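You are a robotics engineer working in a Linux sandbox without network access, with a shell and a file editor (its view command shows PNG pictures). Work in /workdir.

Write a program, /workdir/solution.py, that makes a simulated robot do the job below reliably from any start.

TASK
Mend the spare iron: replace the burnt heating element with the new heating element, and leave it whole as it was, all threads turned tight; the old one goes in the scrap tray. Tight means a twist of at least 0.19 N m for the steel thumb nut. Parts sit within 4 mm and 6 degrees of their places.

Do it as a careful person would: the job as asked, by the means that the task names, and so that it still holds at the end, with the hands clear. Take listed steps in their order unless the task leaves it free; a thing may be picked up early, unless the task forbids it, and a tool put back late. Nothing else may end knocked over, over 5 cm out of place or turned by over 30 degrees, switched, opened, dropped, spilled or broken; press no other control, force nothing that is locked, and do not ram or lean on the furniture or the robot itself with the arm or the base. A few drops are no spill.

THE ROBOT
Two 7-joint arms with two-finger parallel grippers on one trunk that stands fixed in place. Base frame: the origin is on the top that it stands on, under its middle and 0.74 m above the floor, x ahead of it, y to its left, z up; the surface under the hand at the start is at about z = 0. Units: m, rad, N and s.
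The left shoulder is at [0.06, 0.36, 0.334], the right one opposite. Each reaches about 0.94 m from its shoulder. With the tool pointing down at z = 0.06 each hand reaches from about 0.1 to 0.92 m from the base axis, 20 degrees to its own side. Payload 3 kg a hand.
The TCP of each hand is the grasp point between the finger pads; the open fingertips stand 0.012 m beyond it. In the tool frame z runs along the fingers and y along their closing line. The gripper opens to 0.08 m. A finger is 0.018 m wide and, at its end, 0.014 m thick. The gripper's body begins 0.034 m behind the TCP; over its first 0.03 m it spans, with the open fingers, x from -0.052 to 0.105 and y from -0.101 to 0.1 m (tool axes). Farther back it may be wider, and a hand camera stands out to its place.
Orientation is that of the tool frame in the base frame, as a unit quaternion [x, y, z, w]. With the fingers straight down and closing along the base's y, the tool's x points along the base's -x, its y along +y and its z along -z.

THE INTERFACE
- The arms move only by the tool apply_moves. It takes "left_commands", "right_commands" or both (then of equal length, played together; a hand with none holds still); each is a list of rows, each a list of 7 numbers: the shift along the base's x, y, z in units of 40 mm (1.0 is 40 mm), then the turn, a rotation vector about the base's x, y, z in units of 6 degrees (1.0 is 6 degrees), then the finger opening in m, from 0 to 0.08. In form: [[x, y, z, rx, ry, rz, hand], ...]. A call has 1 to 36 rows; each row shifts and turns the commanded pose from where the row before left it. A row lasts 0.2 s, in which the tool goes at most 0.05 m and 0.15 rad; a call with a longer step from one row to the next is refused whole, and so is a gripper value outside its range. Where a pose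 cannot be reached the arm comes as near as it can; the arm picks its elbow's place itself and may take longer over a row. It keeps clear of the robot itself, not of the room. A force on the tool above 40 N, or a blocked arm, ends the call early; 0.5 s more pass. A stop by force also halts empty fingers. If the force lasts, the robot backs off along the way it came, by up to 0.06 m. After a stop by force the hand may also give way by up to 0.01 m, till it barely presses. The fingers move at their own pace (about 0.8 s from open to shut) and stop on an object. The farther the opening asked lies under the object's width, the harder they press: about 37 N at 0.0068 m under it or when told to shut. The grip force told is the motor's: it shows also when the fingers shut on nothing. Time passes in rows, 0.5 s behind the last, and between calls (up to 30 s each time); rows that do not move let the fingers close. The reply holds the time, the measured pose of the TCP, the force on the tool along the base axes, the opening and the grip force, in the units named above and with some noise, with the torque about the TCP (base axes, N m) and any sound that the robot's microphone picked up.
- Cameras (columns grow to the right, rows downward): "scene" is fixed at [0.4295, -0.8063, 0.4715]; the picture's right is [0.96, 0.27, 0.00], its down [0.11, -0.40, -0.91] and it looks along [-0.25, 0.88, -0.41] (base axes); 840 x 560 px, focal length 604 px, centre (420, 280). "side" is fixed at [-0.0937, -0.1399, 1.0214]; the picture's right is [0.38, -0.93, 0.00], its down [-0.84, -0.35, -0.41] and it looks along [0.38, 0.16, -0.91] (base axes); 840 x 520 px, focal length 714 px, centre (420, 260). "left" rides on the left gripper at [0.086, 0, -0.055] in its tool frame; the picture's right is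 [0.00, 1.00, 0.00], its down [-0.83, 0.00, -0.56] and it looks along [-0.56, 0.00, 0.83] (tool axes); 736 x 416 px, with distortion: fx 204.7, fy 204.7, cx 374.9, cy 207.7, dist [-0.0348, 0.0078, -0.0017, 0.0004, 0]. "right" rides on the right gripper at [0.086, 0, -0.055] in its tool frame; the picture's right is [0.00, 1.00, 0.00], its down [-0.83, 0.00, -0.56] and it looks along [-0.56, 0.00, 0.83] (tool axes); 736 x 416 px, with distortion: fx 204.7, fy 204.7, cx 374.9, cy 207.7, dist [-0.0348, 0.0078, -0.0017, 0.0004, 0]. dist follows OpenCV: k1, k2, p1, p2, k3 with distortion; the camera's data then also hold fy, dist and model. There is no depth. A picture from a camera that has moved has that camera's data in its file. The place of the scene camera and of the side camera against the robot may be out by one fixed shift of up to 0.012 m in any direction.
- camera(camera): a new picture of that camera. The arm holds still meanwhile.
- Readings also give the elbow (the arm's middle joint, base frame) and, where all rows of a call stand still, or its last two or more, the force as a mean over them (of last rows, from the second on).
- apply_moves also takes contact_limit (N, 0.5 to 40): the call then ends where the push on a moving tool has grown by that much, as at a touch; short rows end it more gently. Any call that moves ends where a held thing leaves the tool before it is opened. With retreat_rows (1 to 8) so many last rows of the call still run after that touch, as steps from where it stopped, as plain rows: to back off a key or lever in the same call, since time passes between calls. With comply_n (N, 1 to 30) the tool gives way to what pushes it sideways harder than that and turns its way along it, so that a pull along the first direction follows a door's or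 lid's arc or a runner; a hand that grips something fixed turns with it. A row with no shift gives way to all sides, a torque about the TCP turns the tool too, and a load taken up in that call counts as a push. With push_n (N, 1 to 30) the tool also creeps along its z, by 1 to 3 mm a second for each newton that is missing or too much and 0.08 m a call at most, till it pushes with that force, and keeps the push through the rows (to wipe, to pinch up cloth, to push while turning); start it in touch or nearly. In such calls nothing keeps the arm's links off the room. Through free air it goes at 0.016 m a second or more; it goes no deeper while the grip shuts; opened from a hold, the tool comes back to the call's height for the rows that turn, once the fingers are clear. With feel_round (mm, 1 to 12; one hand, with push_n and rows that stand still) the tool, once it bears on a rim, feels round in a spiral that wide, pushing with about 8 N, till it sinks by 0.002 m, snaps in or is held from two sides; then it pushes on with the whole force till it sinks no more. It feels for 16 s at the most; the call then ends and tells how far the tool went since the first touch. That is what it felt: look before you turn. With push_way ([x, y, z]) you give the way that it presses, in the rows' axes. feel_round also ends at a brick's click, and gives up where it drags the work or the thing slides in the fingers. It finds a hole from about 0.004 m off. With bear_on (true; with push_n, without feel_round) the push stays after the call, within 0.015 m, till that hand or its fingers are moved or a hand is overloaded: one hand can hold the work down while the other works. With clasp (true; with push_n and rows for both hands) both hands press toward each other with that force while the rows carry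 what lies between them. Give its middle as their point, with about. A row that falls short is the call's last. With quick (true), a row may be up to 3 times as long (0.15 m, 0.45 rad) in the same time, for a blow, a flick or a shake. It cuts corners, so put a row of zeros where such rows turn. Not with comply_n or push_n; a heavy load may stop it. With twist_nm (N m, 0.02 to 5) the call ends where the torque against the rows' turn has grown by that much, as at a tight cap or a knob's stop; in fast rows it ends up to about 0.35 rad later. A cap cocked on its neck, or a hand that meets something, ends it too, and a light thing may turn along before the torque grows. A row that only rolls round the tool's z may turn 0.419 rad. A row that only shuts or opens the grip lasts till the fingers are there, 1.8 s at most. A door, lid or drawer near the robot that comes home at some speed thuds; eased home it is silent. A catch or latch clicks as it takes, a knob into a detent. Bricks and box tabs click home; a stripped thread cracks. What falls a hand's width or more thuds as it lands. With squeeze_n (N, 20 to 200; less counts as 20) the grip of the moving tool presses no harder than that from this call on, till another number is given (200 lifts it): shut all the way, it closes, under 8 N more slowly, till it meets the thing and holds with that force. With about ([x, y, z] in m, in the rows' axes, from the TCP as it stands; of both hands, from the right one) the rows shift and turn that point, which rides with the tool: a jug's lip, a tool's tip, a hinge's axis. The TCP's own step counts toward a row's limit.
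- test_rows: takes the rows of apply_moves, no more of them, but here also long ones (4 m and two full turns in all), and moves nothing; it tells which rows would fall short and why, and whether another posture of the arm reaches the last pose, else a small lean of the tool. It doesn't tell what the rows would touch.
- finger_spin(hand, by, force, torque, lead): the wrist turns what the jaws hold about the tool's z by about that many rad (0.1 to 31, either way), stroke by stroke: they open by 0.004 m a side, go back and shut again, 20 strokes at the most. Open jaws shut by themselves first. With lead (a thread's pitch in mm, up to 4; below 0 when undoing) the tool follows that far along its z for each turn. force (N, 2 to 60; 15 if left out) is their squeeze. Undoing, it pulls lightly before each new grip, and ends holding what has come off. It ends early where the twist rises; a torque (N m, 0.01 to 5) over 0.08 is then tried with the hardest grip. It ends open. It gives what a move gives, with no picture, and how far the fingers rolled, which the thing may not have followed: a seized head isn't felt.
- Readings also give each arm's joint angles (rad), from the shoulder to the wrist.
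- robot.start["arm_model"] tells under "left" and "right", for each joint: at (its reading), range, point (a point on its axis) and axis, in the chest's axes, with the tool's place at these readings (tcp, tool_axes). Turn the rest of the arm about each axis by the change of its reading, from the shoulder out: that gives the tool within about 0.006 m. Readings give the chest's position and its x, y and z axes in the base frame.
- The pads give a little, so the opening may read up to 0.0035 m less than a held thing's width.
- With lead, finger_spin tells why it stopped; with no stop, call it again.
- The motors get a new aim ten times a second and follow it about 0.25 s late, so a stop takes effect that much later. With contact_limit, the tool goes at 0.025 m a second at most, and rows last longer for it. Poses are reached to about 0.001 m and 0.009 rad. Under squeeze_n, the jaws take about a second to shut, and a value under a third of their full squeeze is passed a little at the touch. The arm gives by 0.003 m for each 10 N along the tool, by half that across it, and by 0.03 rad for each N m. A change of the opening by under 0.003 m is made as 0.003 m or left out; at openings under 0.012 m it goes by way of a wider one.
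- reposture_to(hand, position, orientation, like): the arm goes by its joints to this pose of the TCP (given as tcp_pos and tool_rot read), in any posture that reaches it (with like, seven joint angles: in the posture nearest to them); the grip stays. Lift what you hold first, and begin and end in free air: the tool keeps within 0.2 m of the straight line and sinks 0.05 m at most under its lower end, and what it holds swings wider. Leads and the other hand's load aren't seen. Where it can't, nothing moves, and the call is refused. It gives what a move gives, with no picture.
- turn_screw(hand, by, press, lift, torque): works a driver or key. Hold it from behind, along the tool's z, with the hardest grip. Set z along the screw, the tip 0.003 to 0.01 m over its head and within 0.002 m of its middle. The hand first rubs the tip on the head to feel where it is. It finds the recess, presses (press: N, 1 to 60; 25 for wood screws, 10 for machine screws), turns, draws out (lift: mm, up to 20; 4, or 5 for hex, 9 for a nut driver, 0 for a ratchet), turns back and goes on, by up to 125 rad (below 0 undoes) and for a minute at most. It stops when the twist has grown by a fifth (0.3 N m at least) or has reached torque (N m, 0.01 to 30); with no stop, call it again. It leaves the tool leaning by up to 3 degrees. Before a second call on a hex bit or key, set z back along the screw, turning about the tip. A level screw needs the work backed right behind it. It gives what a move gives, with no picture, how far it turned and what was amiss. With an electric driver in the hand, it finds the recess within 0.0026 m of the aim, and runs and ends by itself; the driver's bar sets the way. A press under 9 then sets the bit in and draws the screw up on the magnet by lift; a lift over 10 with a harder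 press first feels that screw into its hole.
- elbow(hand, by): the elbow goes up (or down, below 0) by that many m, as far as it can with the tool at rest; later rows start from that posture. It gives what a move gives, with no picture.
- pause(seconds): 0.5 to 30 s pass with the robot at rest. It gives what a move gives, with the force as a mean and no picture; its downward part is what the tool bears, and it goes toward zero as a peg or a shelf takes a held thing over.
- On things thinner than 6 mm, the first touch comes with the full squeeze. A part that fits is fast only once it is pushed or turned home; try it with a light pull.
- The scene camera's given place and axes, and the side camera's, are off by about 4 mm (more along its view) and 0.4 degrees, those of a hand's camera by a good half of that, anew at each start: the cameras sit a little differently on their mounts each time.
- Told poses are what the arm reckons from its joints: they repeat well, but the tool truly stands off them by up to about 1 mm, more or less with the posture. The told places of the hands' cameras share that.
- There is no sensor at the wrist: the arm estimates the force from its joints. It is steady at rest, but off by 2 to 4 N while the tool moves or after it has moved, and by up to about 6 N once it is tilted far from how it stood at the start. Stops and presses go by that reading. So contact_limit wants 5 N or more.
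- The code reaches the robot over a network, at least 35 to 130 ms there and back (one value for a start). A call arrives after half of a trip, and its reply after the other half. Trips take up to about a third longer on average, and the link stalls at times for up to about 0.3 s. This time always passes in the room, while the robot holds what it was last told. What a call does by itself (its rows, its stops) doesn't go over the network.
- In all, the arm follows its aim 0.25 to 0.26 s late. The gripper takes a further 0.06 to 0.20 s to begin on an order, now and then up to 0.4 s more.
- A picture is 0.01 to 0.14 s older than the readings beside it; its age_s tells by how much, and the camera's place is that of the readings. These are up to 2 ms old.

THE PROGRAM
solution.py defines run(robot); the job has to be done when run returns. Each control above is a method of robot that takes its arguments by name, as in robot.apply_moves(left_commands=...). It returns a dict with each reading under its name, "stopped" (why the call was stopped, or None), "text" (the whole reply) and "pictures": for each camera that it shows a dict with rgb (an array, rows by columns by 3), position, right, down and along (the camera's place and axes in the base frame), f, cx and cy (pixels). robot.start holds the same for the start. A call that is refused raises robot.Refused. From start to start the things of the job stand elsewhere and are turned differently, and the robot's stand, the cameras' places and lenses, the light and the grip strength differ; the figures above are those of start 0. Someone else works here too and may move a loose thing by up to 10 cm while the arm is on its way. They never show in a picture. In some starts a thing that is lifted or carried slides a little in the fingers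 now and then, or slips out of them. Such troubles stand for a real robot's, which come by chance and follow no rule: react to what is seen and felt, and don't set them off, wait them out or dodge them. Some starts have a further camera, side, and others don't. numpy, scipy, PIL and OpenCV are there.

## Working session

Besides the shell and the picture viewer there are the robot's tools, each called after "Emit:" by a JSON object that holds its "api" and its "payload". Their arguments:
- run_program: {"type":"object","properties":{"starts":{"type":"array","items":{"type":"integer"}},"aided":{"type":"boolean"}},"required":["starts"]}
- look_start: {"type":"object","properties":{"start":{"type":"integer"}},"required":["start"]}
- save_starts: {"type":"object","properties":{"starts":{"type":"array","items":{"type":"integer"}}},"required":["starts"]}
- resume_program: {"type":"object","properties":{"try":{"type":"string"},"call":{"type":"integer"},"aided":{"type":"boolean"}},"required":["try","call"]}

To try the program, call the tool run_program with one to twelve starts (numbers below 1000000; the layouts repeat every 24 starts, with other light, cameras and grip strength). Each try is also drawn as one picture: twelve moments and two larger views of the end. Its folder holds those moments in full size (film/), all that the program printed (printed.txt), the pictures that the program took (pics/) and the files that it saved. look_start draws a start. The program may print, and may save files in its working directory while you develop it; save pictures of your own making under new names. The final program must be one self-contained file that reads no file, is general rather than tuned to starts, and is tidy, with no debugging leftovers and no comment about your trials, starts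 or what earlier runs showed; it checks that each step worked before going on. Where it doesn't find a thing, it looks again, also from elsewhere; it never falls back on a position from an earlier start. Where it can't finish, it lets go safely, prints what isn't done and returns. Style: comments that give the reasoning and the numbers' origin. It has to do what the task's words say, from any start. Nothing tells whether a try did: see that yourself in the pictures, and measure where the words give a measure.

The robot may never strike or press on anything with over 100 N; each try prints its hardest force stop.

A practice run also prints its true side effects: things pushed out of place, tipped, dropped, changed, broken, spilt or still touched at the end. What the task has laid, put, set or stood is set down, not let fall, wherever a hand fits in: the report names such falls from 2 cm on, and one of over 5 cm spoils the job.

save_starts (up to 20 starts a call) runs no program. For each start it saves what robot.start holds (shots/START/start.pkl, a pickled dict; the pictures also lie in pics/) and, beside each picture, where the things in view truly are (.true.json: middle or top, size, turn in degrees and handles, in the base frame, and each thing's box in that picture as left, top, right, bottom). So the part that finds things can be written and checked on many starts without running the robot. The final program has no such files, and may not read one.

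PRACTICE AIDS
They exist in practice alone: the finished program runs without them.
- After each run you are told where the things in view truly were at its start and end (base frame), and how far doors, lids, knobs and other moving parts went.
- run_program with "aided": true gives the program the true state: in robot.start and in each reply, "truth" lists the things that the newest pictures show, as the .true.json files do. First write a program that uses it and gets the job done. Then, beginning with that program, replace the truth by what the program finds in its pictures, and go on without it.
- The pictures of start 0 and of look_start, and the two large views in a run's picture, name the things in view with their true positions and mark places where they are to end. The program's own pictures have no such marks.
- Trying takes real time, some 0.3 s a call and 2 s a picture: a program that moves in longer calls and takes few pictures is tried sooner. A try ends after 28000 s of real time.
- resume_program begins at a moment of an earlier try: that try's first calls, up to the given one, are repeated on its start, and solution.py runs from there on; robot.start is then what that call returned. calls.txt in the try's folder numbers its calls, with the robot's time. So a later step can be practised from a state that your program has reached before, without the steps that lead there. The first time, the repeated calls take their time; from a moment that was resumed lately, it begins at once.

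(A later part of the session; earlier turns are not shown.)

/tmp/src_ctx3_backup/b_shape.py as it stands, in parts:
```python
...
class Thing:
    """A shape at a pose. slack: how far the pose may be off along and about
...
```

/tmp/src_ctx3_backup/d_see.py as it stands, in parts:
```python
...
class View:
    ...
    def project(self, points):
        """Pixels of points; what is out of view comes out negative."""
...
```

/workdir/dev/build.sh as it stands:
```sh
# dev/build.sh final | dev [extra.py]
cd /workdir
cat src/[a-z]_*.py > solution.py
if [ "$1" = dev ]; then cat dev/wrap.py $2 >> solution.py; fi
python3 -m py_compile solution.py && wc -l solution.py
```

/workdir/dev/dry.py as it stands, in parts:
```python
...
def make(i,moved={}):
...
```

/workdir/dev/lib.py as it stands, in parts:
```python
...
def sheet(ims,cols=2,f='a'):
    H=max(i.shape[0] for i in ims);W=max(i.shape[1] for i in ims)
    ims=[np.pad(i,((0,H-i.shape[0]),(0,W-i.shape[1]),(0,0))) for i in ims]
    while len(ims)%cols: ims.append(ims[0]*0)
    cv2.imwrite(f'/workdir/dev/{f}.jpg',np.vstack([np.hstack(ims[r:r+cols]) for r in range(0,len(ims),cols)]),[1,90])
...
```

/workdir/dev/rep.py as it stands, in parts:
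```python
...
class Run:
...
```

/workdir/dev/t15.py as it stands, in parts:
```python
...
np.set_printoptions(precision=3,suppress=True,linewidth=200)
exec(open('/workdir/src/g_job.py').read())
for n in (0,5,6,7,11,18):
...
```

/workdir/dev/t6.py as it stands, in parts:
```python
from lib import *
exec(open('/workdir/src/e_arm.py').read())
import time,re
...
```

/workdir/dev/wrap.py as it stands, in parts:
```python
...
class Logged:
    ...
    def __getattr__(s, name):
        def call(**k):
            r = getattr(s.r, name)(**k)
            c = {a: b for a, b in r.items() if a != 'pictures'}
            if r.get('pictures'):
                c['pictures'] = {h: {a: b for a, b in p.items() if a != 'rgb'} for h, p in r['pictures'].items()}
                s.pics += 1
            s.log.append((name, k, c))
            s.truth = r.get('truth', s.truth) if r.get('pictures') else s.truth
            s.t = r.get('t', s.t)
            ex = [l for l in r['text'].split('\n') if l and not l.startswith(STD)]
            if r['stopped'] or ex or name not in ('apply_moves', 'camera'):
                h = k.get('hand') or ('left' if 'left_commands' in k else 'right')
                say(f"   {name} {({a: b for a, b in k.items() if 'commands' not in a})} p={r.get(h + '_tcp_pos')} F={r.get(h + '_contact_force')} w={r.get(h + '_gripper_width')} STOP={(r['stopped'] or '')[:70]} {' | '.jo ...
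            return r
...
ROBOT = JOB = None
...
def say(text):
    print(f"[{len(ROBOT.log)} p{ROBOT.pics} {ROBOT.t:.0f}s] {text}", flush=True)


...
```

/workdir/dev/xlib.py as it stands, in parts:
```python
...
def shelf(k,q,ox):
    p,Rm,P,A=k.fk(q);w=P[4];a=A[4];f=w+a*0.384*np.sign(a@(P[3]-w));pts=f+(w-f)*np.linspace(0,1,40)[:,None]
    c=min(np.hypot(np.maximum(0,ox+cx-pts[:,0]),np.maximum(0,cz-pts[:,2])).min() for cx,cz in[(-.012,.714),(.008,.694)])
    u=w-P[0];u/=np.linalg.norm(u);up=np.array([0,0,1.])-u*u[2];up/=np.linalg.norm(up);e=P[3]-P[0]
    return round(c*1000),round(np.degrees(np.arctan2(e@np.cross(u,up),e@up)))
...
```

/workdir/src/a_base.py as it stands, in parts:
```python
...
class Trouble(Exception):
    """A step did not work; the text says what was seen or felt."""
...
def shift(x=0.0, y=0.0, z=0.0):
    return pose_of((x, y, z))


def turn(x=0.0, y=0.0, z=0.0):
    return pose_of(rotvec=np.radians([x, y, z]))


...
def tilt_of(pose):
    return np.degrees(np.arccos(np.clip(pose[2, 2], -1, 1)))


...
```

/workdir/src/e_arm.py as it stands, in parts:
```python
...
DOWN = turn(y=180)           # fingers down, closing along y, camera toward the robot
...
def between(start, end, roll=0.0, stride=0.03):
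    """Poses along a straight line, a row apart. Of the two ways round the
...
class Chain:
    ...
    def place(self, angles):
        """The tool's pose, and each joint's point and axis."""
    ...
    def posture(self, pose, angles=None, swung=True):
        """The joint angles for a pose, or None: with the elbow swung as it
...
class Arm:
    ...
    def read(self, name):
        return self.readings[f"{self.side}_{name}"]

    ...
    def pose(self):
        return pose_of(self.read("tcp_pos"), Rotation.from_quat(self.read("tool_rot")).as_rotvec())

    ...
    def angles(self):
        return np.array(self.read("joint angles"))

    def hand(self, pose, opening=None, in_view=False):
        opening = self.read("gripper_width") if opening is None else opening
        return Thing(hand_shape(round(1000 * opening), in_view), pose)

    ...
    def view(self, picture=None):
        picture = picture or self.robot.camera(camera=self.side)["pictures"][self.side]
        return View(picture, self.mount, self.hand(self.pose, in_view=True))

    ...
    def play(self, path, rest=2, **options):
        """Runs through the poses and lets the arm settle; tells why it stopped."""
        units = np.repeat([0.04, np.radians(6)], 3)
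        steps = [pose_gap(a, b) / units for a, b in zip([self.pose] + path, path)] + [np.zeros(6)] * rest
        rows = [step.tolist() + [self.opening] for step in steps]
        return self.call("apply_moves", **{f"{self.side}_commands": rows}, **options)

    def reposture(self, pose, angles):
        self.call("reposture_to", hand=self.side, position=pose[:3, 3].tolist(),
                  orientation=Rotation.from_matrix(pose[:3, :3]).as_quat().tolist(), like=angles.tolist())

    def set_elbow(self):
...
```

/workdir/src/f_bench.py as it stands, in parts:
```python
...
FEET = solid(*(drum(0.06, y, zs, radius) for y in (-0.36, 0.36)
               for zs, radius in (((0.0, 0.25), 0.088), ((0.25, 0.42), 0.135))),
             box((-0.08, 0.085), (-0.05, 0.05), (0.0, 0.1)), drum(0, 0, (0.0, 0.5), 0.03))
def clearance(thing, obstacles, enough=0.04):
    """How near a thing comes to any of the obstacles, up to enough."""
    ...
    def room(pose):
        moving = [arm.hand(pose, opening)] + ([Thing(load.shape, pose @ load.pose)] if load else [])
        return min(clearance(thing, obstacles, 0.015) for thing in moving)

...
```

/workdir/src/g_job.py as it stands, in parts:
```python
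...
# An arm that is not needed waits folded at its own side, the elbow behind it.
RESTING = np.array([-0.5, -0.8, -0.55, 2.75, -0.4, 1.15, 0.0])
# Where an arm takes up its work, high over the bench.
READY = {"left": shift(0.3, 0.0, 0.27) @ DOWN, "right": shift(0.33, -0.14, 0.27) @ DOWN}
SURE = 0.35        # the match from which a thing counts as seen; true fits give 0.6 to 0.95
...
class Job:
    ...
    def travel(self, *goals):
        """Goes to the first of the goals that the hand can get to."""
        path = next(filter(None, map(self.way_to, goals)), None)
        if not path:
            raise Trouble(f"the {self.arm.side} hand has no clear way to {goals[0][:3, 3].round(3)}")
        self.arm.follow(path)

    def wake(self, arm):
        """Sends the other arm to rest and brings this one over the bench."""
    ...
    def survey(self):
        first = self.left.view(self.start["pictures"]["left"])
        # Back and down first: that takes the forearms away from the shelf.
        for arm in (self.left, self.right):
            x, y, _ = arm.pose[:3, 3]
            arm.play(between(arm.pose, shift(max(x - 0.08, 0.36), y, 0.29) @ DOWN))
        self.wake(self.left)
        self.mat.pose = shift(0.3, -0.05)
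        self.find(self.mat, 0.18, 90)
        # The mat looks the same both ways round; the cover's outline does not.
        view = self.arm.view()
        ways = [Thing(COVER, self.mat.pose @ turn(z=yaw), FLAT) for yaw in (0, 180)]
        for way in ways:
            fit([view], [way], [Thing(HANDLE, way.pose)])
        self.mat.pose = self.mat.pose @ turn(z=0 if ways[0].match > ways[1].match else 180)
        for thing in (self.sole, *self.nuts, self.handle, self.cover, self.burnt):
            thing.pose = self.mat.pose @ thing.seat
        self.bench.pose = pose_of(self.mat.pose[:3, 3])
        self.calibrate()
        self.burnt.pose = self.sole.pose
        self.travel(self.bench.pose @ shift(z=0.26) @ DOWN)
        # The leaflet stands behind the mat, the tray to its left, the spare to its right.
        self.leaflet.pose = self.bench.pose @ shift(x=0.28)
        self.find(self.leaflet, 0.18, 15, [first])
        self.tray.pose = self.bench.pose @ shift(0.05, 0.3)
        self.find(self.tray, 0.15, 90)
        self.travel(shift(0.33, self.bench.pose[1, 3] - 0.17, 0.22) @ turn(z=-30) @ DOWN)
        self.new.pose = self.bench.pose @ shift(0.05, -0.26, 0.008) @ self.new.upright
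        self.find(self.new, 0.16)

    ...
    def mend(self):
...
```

View /workdir/runs/021_start11/film.png

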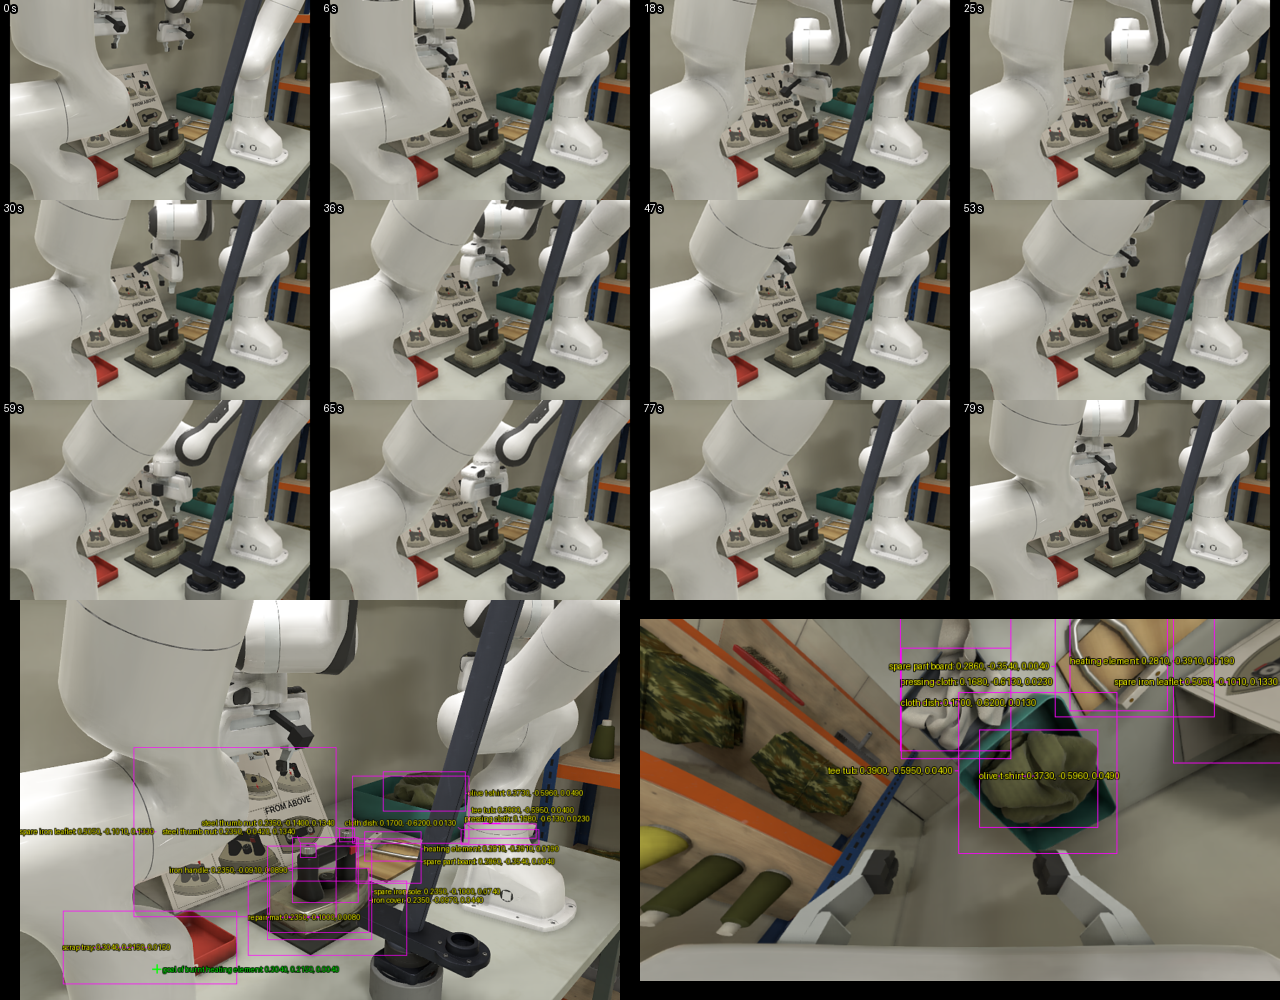

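```bash
cd /workdir && python3 - <<'E'
p='dev/wrap.py';s=open(p).read()
s=s.replace("""    print(f"[{len(ROBOT.log)} p{ROBOT.pics} {ROBOT.t:.0f}s] {text}", flush=True)""","""    text = f"[{len(ROBOT.log)} p{ROBOT.pics} {ROBOT.t:.0f}s] {text}"
    if ROBOT.keep:
        open('say.txt', 'a').write(text + '\\n')
    if 'END' in text or '!!' in text or not ROBOT.keep:
        print(text[:170], flush=True)""")
s=s.replace("{({a: b for a, b in k.items() if 'commands' not in a})}","{({a: (np.round(b, 3).tolist() if a in ('by', 'position') else b) for a, b in k.items() if 'commands' not in a and a not in ('like', 'orientation')})}")
open(p,'w').write(s)
E
cat > dev/x1.py <<'E'


def _mend(self):
    for arm in (self.left, self.right):
        x, y, _ = arm.pose[:3, 3]
        arm.play(between(arm.pose, shift(max(x - 0.08, 0.36), y, 0.29) @ DOWN))
    for arm, y in ((self.left, 0.36), (self.right, -0.36)):
        arm.play(between(arm.pose, shift(0.36, y, 0.27) @ DOWN))
        arm.play(between(arm.pose, shift(0.5, y, 0.34) @ turn(y=-60) @ DOWN))
        arm.view()
        arm.play(between(arm.pose, shift(0.53, y, 0.38) @ turn(y=-80) @ DOWN))
        arm.view()
        arm.play(between(arm.pose, shift(0.5, y * 1.2, 0.38) @ turn(z=30 * np.sign(y)) @ turn(y=-80) @ DOWN))
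        arm.view()
Job.mend = _mend
E
sh dev/build.sh dev dev/x1.py; cd dev; cat > t16.py <<'E'
from dry import *
R,j=make(11)
exec(open('x1.py').read())
am=R.apply_moves
def f(**k):
    r=am(**k)
    for a in (j.left,j.right): print(a.side,np.round(r[a.side+'_tcp_pos'],2),a.chain.room(R.q[a.side]).round(2),end=' ')
    print();return r
R.apply_moves=f
j.mend()
E
python3 t16.py
```

```text
1430 solution.py
left [0.36 0.02 0.29] [2.6  1.45 2.3  0.6  2.68 0.69 1.37 0.02] right [ 0.49 -0.43  0.33] [ 2.55  1.37  2.41  0.62  2.69  0.81  2.1  -0.03] 
left [0.36 0.02 0.29] [2.6  1.45 2.3  0.6  2.68 0.69 1.37 0.02] right [ 0.41 -0.43  0.29] [2.63 1.14 2.43 0.33 2.59 0.75 2.06 0.04] 
left [0.36 0.36 0.27] [2.85 0.99 2.85 0.13 2.85 0.73 2.08 0.08] right [ 0.41 -0.43  0.29] [2.63 1.14 2.43 0.33 2.59 0.75 2.06 0.04] 
left [0.5  0.36 0.34] [2.08 0.92 1.89 0.28 0.67 0.12 1.99 0.08] right [ 0.41 -0.43  0.29] [2.63 1.14 2.43 0.33 2.59 0.75 2.06 0.04] 
left [0.53 0.36 0.38] [1.88 0.74 1.77 0.29 0.15 0.37 1.69 0.1 ] right [ 0.41 -0.43  0.29] [2.63 1.14 2.43 0.33 2.59 0.75 2.06 0.04] 
left [0.5  0.43 0.38] [1.64 0.36 1.47 0.35 0.27 0.01 2.34 0.2 ] right [ 0.41 -0.43  0.29] [2.63 1.14 2.43 0.33 2.59 0.75 2.06 0.04] 
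left [0.5  0.43 0.38] [1.64 0.36 1.47 0.35 0.27 0.01 2.34 0.2 ] right [ 0.36 -0.36  0.27] [2.59 0.96 2.57 0.14 2.63 0.75 1.89 0.08] 
left [0.5  0.43 0.38] [1.64 0.36 1.47 0.35 0.27 0.01 2.34 0.2 ] right [ 0.5  -0.36  0.34] [2.09 0.93 1.9  0.28 0.66 0.11 0.41 0.08] 
left [0.5  0.43 0.38] [1.64 0.36 1.47 0.35 0.27 0.01 2.34 0.2 ] right [ 0.53 -0.36  0.38] [1.88 0.74 1.78 0.29 0.15 0.36 0.11 0.1 ] 
left [0.5  0.43 0.38] [1.64 0.36 1.47 0.35 0.27 0.01 2.34 0.2 ] right [ 0.5  -0.43  0.38] [2.06 0.78 2.01 0.15 0.51 0.84 0.09 0.1 ] 
```

Emit:
{"api": "run_program", "payload": {"starts": [11]}}

```text
start 11: the program ran to its end; ended at 18 s after 16 calls; force stops 0; side effects: none; picture: runs/022_start11/film.png
truly, at the start (base frame, m): heating element middle [0.281, -0.391, 0.019], turned -164.0 degrees; iron cover middle [0.235, -0.097, 0.044], turned -90.0 degrees; iron handle middle [0.235, -0.091, 0.089], turned -90.0 degrees; steel thumb nut middle [0.235, -0.042, 0.134], turned -90.0 degrees; steel thumb nut middle [0.235, -0.14, 0.134], turned -90.0 degrees; scrap top [0.304, 0.215, 0.004], turned -89.0 degrees; spare iron leaflet middle [0.505, -0.101, 0.133], turned -91.0 degrees; olive t-shirt middle [0.373, -0.596, 0.049], its own corners (two of the hem, then the upper outer ends) [[0.39, -0.675, 0.006], [0.361, -0.58, 0.005], [0.481, -0.667, 0.017], [0.317, -0.66, 0.005]], the middle of its top edge [0.41, -0.513, 0.011], 11% lying open; tee tub middle [0.39, -0.595, 0.04], turned -90.0 degrees; spare part board middle [0.286, -0.354, 0.004], turned -88.0 degrees; spare iron sole middle [0.235, -0.1, 0.074], turned -90.0 degrees; repair mat middle [0.235, -0.1, 0.008], turned -90.0 degrees; scrap tray middle [0.304, 0.215, 0.015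], turned -89.0 degrees
truly, at the end (base frame, m): heating element middle [0.281, -0.391, 0.019], turned -164.0 degrees; iron cover middle [0.235, -0.097, 0.044], turned -90.0 degrees; iron handle middle [0.235, -0.091, 0.089], turned -90.0 degrees; steel thumb nut middle [0.235, -0.042, 0.134], turned -90.0 degrees; steel thumb nut middle [0.235, -0.14, 0.134], turned -90.0 degrees; scrap top [0.304, 0.215, 0.004], turned -89.0 degrees; spare iron leaflet middle [0.505, -0.101, 0.133], turned -91.0 degrees; door lever middle [0.672, 0.712, 0.281], turned to -0.0 degrees (shut 0.0, open 40.0); olive t-shirt middle [0.373, -0.596, 0.049], its own corners (two of the hem, then the upper outer ends) [[0.39, -0.675, 0.006], [0.361, -0.58, 0.005], [0.481, -0.667, 0.017], [0.317, -0.66, 0.005]], the middle of its top edge [0.41, -0.513, 0.011], 11% lying open; spare part board middle [0.286, -0.354, 0.004], turned -88.0 degrees; tee tub middle [0.39, -0.595, 0.04], turned -90.0 degrees; scrap tray middle [0.304, 0.215, 0.015], turned -89.0 degrees
truly, parts that move: door lever turns from 0 (shut) to 40 (open) degrees: -0 at the start, -0 to -0 on the way, -0 at the end
[16 p6 18s] END last fit [] cpu 0 real 14
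```

```bash
cd /workdir/dev && python3 - <<'E'
from rep import *
r=Run('022_start11')
vs=[r.view(p) for p in range(1,7)]
for v in vs: print(v.tool[:3,3].round(2),v.told[:3,3].round(2),v.told[:3,2].round(2))
ims=[]
for p,v in enumerate(vs):
    im=(255*(v.rgb[:,:,::-1]/255.)**.7).astype(np.uint8).copy()
    q=v.project(np.array([[.3726,.4992,z] for z in (.375,.585,.68)]))
    for a in q: cv2.circle(im,tuple(int(x) for x in a),4,(0,0,255),1)
    ims.append(im)
sheet([ims[i] for i in (0,3,1,4,2,5)],2)
E
```

```text
[0.5  0.36 0.34] [0.41 0.36 0.3 ] [ 1.   -0.    0.07]
[0.5  0.36 0.34] [0.41 0.36 0.3 ] [ 0.99 -0.    0.11]
[0.5  0.36 0.35] [0.41 0.36 0.3 ] [0.99 0.03 0.11]
[ 0.5  -0.36  0.34] [ 0.41 -0.36  0.29] [ 1.   -0.    0.07]
[ 0.5  -0.36  0.34] [ 0.41 -0.36  0.29] [1.  0.  0.1]
[ 0.5  -0.36  0.34] [ 0.41 -0.36  0.29] [ 0.99 -0.03  0.11]
```

View /workdir/dev/a.jpg

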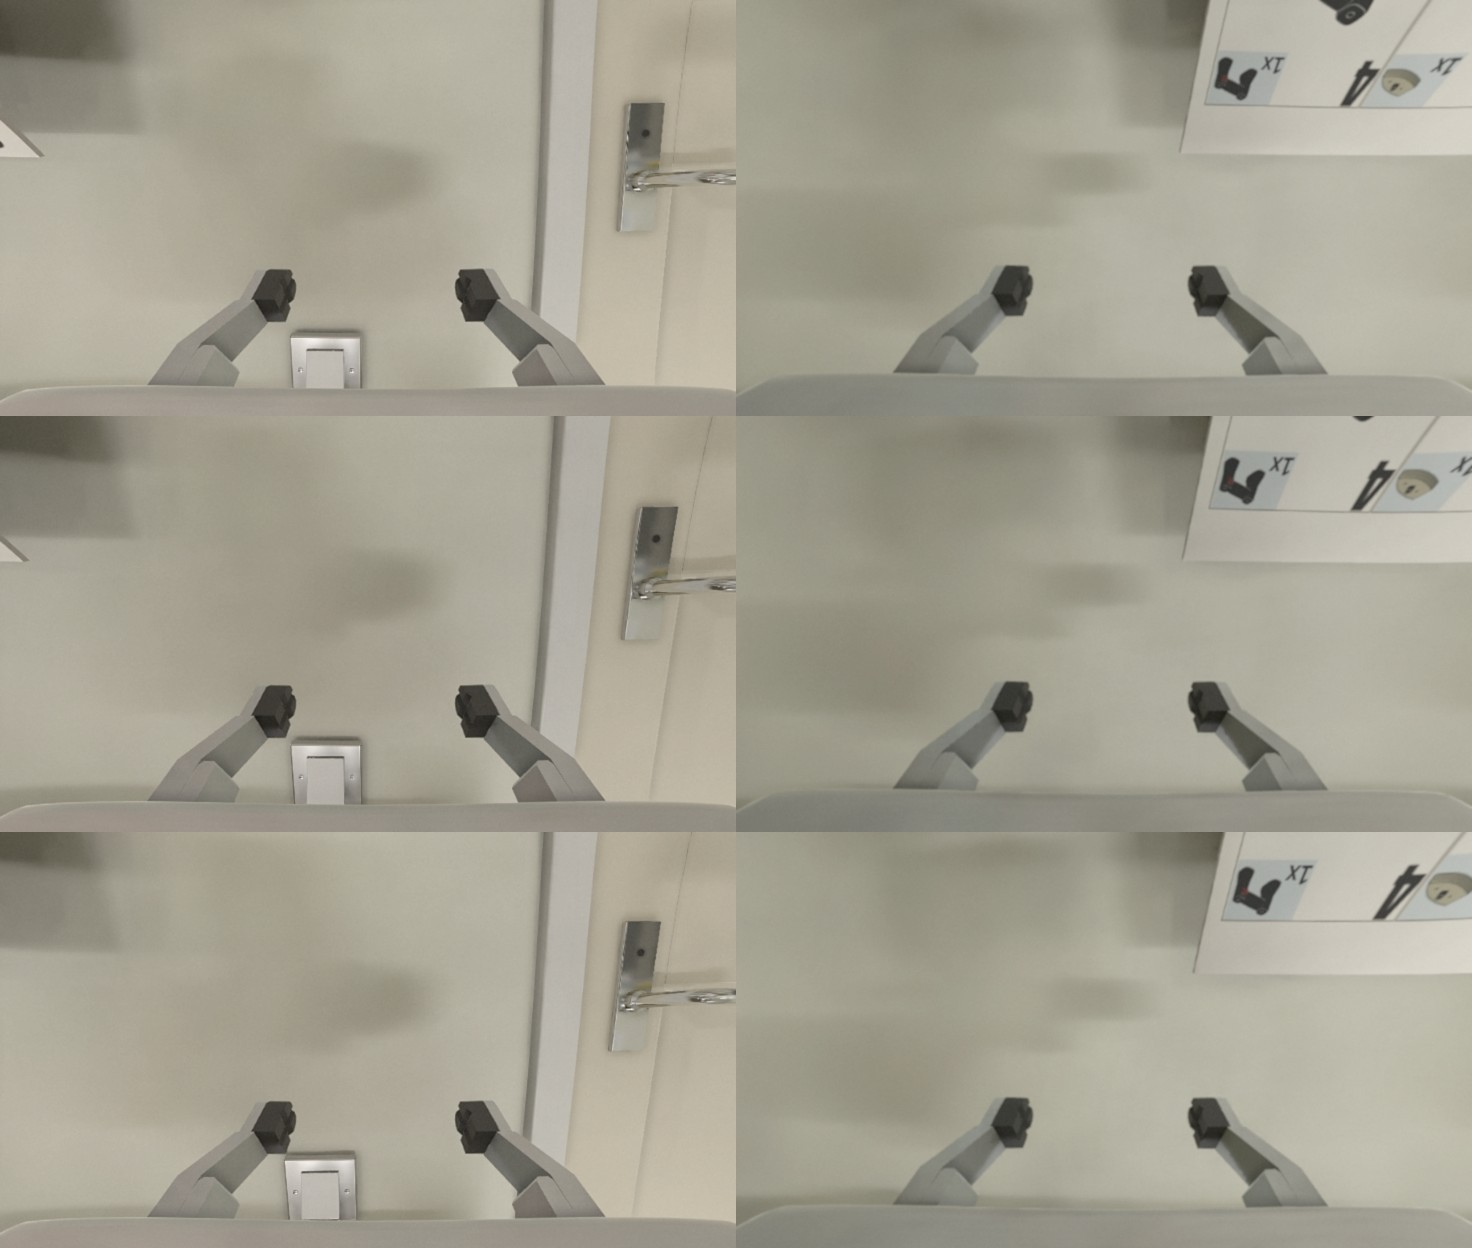

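```bash
cd /workdir/dev && cat > t17.py <<'E'
from dry import *
np.set_printoptions(precision=2,suppress=True,linewidth=200)
R,j=make(11)
for rest in ([-0.5,-0.8,-0.55,2.75,-0.4,1.15,0],[-0.5,-0.6,-0.5,2.8,-0.35,0.9,0],[-0.5,-0.55,-0.45,2.8,-0.3,0.88,0],[-0.6,-0.5,-0.4,2.8,-0.25,0.82,0]):
  rest=np.array(rest)
  for a,P in ((j.left,shift(.3,0,.22)@DOWN),(j.right,shift(.33,-.14,.22)@DOWN)):
    c=a.chain;q0=c.posture(P)
    for dq in (0,1):
        q=q0+dq*np.array([-.19,-.19,.15,-.02,.2,.11,-.16])
        path=[q+(rest-q)*t for t in np.linspace(0,1,21)]
        T=np.array([c.place(q)[0][:3,3] for q in path])
        print(a.side,'head %.0f'%(min(c.room(q)[7] for q in path)*1000+85),'z %.2f..%.2f'%(T[:,2].min(),T[:,2].max()),'xmax %.2f'%T[:,0].max(),'end',T[-1],'tilt %.0f'%tilt_of(DOWN@c.place(rest)[0]),'elbow',c.place(rest)[1][3],'feet %.3f'%min(clearance(a.hand(c.place(q)[0]),[Thing(FEET,np.eye(4))],.1) for q in path))
  print()
E
python3 t17.py
```

```text
left head 103 z 0.22..0.35 xmax 0.44 end [0.22 0.64 0.31] tilt 1 elbow [-0.12  0.31  0.6 ] feet 0.087
left head 102 z 0.21..0.37 xmax 0.44 end [0.22 0.64 0.31] tilt 1 elbow [-0.12  0.31  0.6 ] feet 0.085
right head 131 z 0.22..0.33 xmax 0.40 end [ 0.22 -0.64  0.31] tilt 1 elbow [-0.12 -0.31  0.6 ] feet 0.081
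right head 128 z 0.23..0.35 xmax 0.40 end [ 0.22 -0.64  0.31] tilt 1 elbow [-0.12 -0.31  0.6 ] feet 0.073

left head 107 z 0.22..0.30 xmax 0.45 end [0.26 0.65 0.26] tilt 1 elbow [-0.06  0.34  0.64] feet 0.100
left head 108 z 0.21..0.33 xmax 0.45 end [0.26 0.65 0.26] tilt 1 elbow [-0.06  0.34  0.64] feet 0.100
right head 133 z 0.22..0.28 xmax 0.41 end [ 0.26 -0.65  0.26] tilt 1 elbow [-0.06 -0.34  0.64] feet 0.100
right head 135 z 0.23..0.31 xmax 0.41 end [ 0.26 -0.65  0.26] tilt 1 elbow [-0.06 -0.34  0.64] feet 0.095

left head 105 z 0.22..0.29 xmax 0.45 end [0.27 0.64 0.25] tilt 1 elbow [-0.05  0.34  0.64] feet 0.100
left head 107 z 0.21..0.32 xmax 0.45 end [0.27 0.64 0.25] tilt 1 elbow [-0.05  0.34  0.64] feet 0.100
right head 132 z 0.22..0.27 xmax 0.41 end [ 0.27 -0.64  0.25] tilt 1 elbow [-0.05 -0.34  0.64] feet 0.100
right head 135 z 0.23..0.30 xmax 0.41 end [ 0.27 -0.64  0.25] tilt 1 elbow [-0.05 -0.34  0.64] feet 0.097

left head 101 z 0.22..0.28 xmax 0.46 end [0.26 0.65 0.24] tilt 0 elbow [-0.03  0.34  0.65] feet 0.100
left head 106 z 0.21..0.31 xmax 0.46 end [0.26 0.65 0.24] tilt 0 elbow [-0.03  0.34  0.65] feet 0.100
right head 130 z 0.22..0.27 xmax 0.41 end [ 0.26 -0.65  0.24] tilt 0 elbow [-0.03 -0.34  0.65] feet 0.100
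right head 132 z 0.23..0.29 xmax 0.41 end [ 0.26 -0.65  0.24] tilt 0 elbow [-0.03 -0.34  0.65] feet 0.100
```

```bash
cd /workdir && python3 - <<'E'
p='src/g_job.py';s=open(p).read()
s=s.replace("RESTING = np.array([-0.5, -0.8, -0.55, 2.75, -0.4, 1.15, 0.0])","RESTING = np.array([-0.5, -0.55, -0.45, 2.8, -0.3, 0.88, 0.0])")
s=s.replace("""# Where an arm takes up its work, high over the bench.
READY = {"left": shift(0.3, 0.0, 0.27) @ DOWN, "right": shift(0.33, -0.14, 0.27) @ DOWN}""","""# Where an arm takes up its work. On the way between the two the hand rises by
# 0.1 m, so both lie low enough to keep the wrist under the shelf.
READY = {"left": shift(0.3, 0.0, 0.22) @ DOWN, "right": shift(0.33, -0.14, 0.22) @ DOWN}""")
s=s.replace("""        self.wake(self.left)
        self.mat.pose = shift(0.3, -0.05)""","""        self.wake(self.left)
        self.travel(shift(z=0.05) @ READY["left"])
        self.mat.pose = shift(0.3, -0.05)""")
open(p,'w').write(s)
p='src/e_arm.py';s=open(p).read()
s=s.replace("""        self.call("reposture_to", hand=self.side, position=pose[:3, 3].tolist(),
                  orientation=Rotation.from_matrix(pose[:3, :3]).as_quat().tolist(), like=angles.tolist())
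""","""        stopped = self.call("reposture_to", hand=self.side, position=pose[:3, 3].tolist(),
                            orientation=Rotation.from_matrix(pose[:3, :3]).as_quat().tolist(), like=angles.tolist())
        if stopped:
            raise Trouble(f"the {self.side} arm could not change its posture: {stopped}")
""")
open(p,'w').write(s)
E
cd dev && (OMP_NUM_THREADS=1 python3 dry.py 22 7 & OMP_NUM_THREADS=1 python3 dry.py 18 5; wait); cd .. && sh dev/build.sh dev
```

```text
18 r:l0 f:l0 h:l0 c:l0 b:l0 n:r0 c:l0 h:l0 f:l0 r:l0 ok cpu 21 calls 201 rows 1573 elbows 42 rp 6 head 86 drift 35 low 12
22 r:l0 f:l0 h:l0 c:l0 b:l0 n:r1 n:l0 c:l0 h:l0 f:l0 r:l0 ok cpu 24 calls 209 rows 1655 elbows 35 rp 6 head 85 drift 35 low 12
5 r:l0 f:l0 h:l0 c:l0 b:l0 n:l0 c:l0 h:l0 f:l0 r:l0 ok cpu 21 calls 193 rows 1462 elbows 41 rp 2 head 85 drift 35 low 12
7 r:l0 f:l0 h:l0 c:l0 b:l0 n:l5 n:r0 c:l0 h:l0 f:l0 r:l0 ok cpu 19 calls 211 rows 1663 elbows 41 rp 6 head 85 drift 33 low 12
1419 solution.py
```

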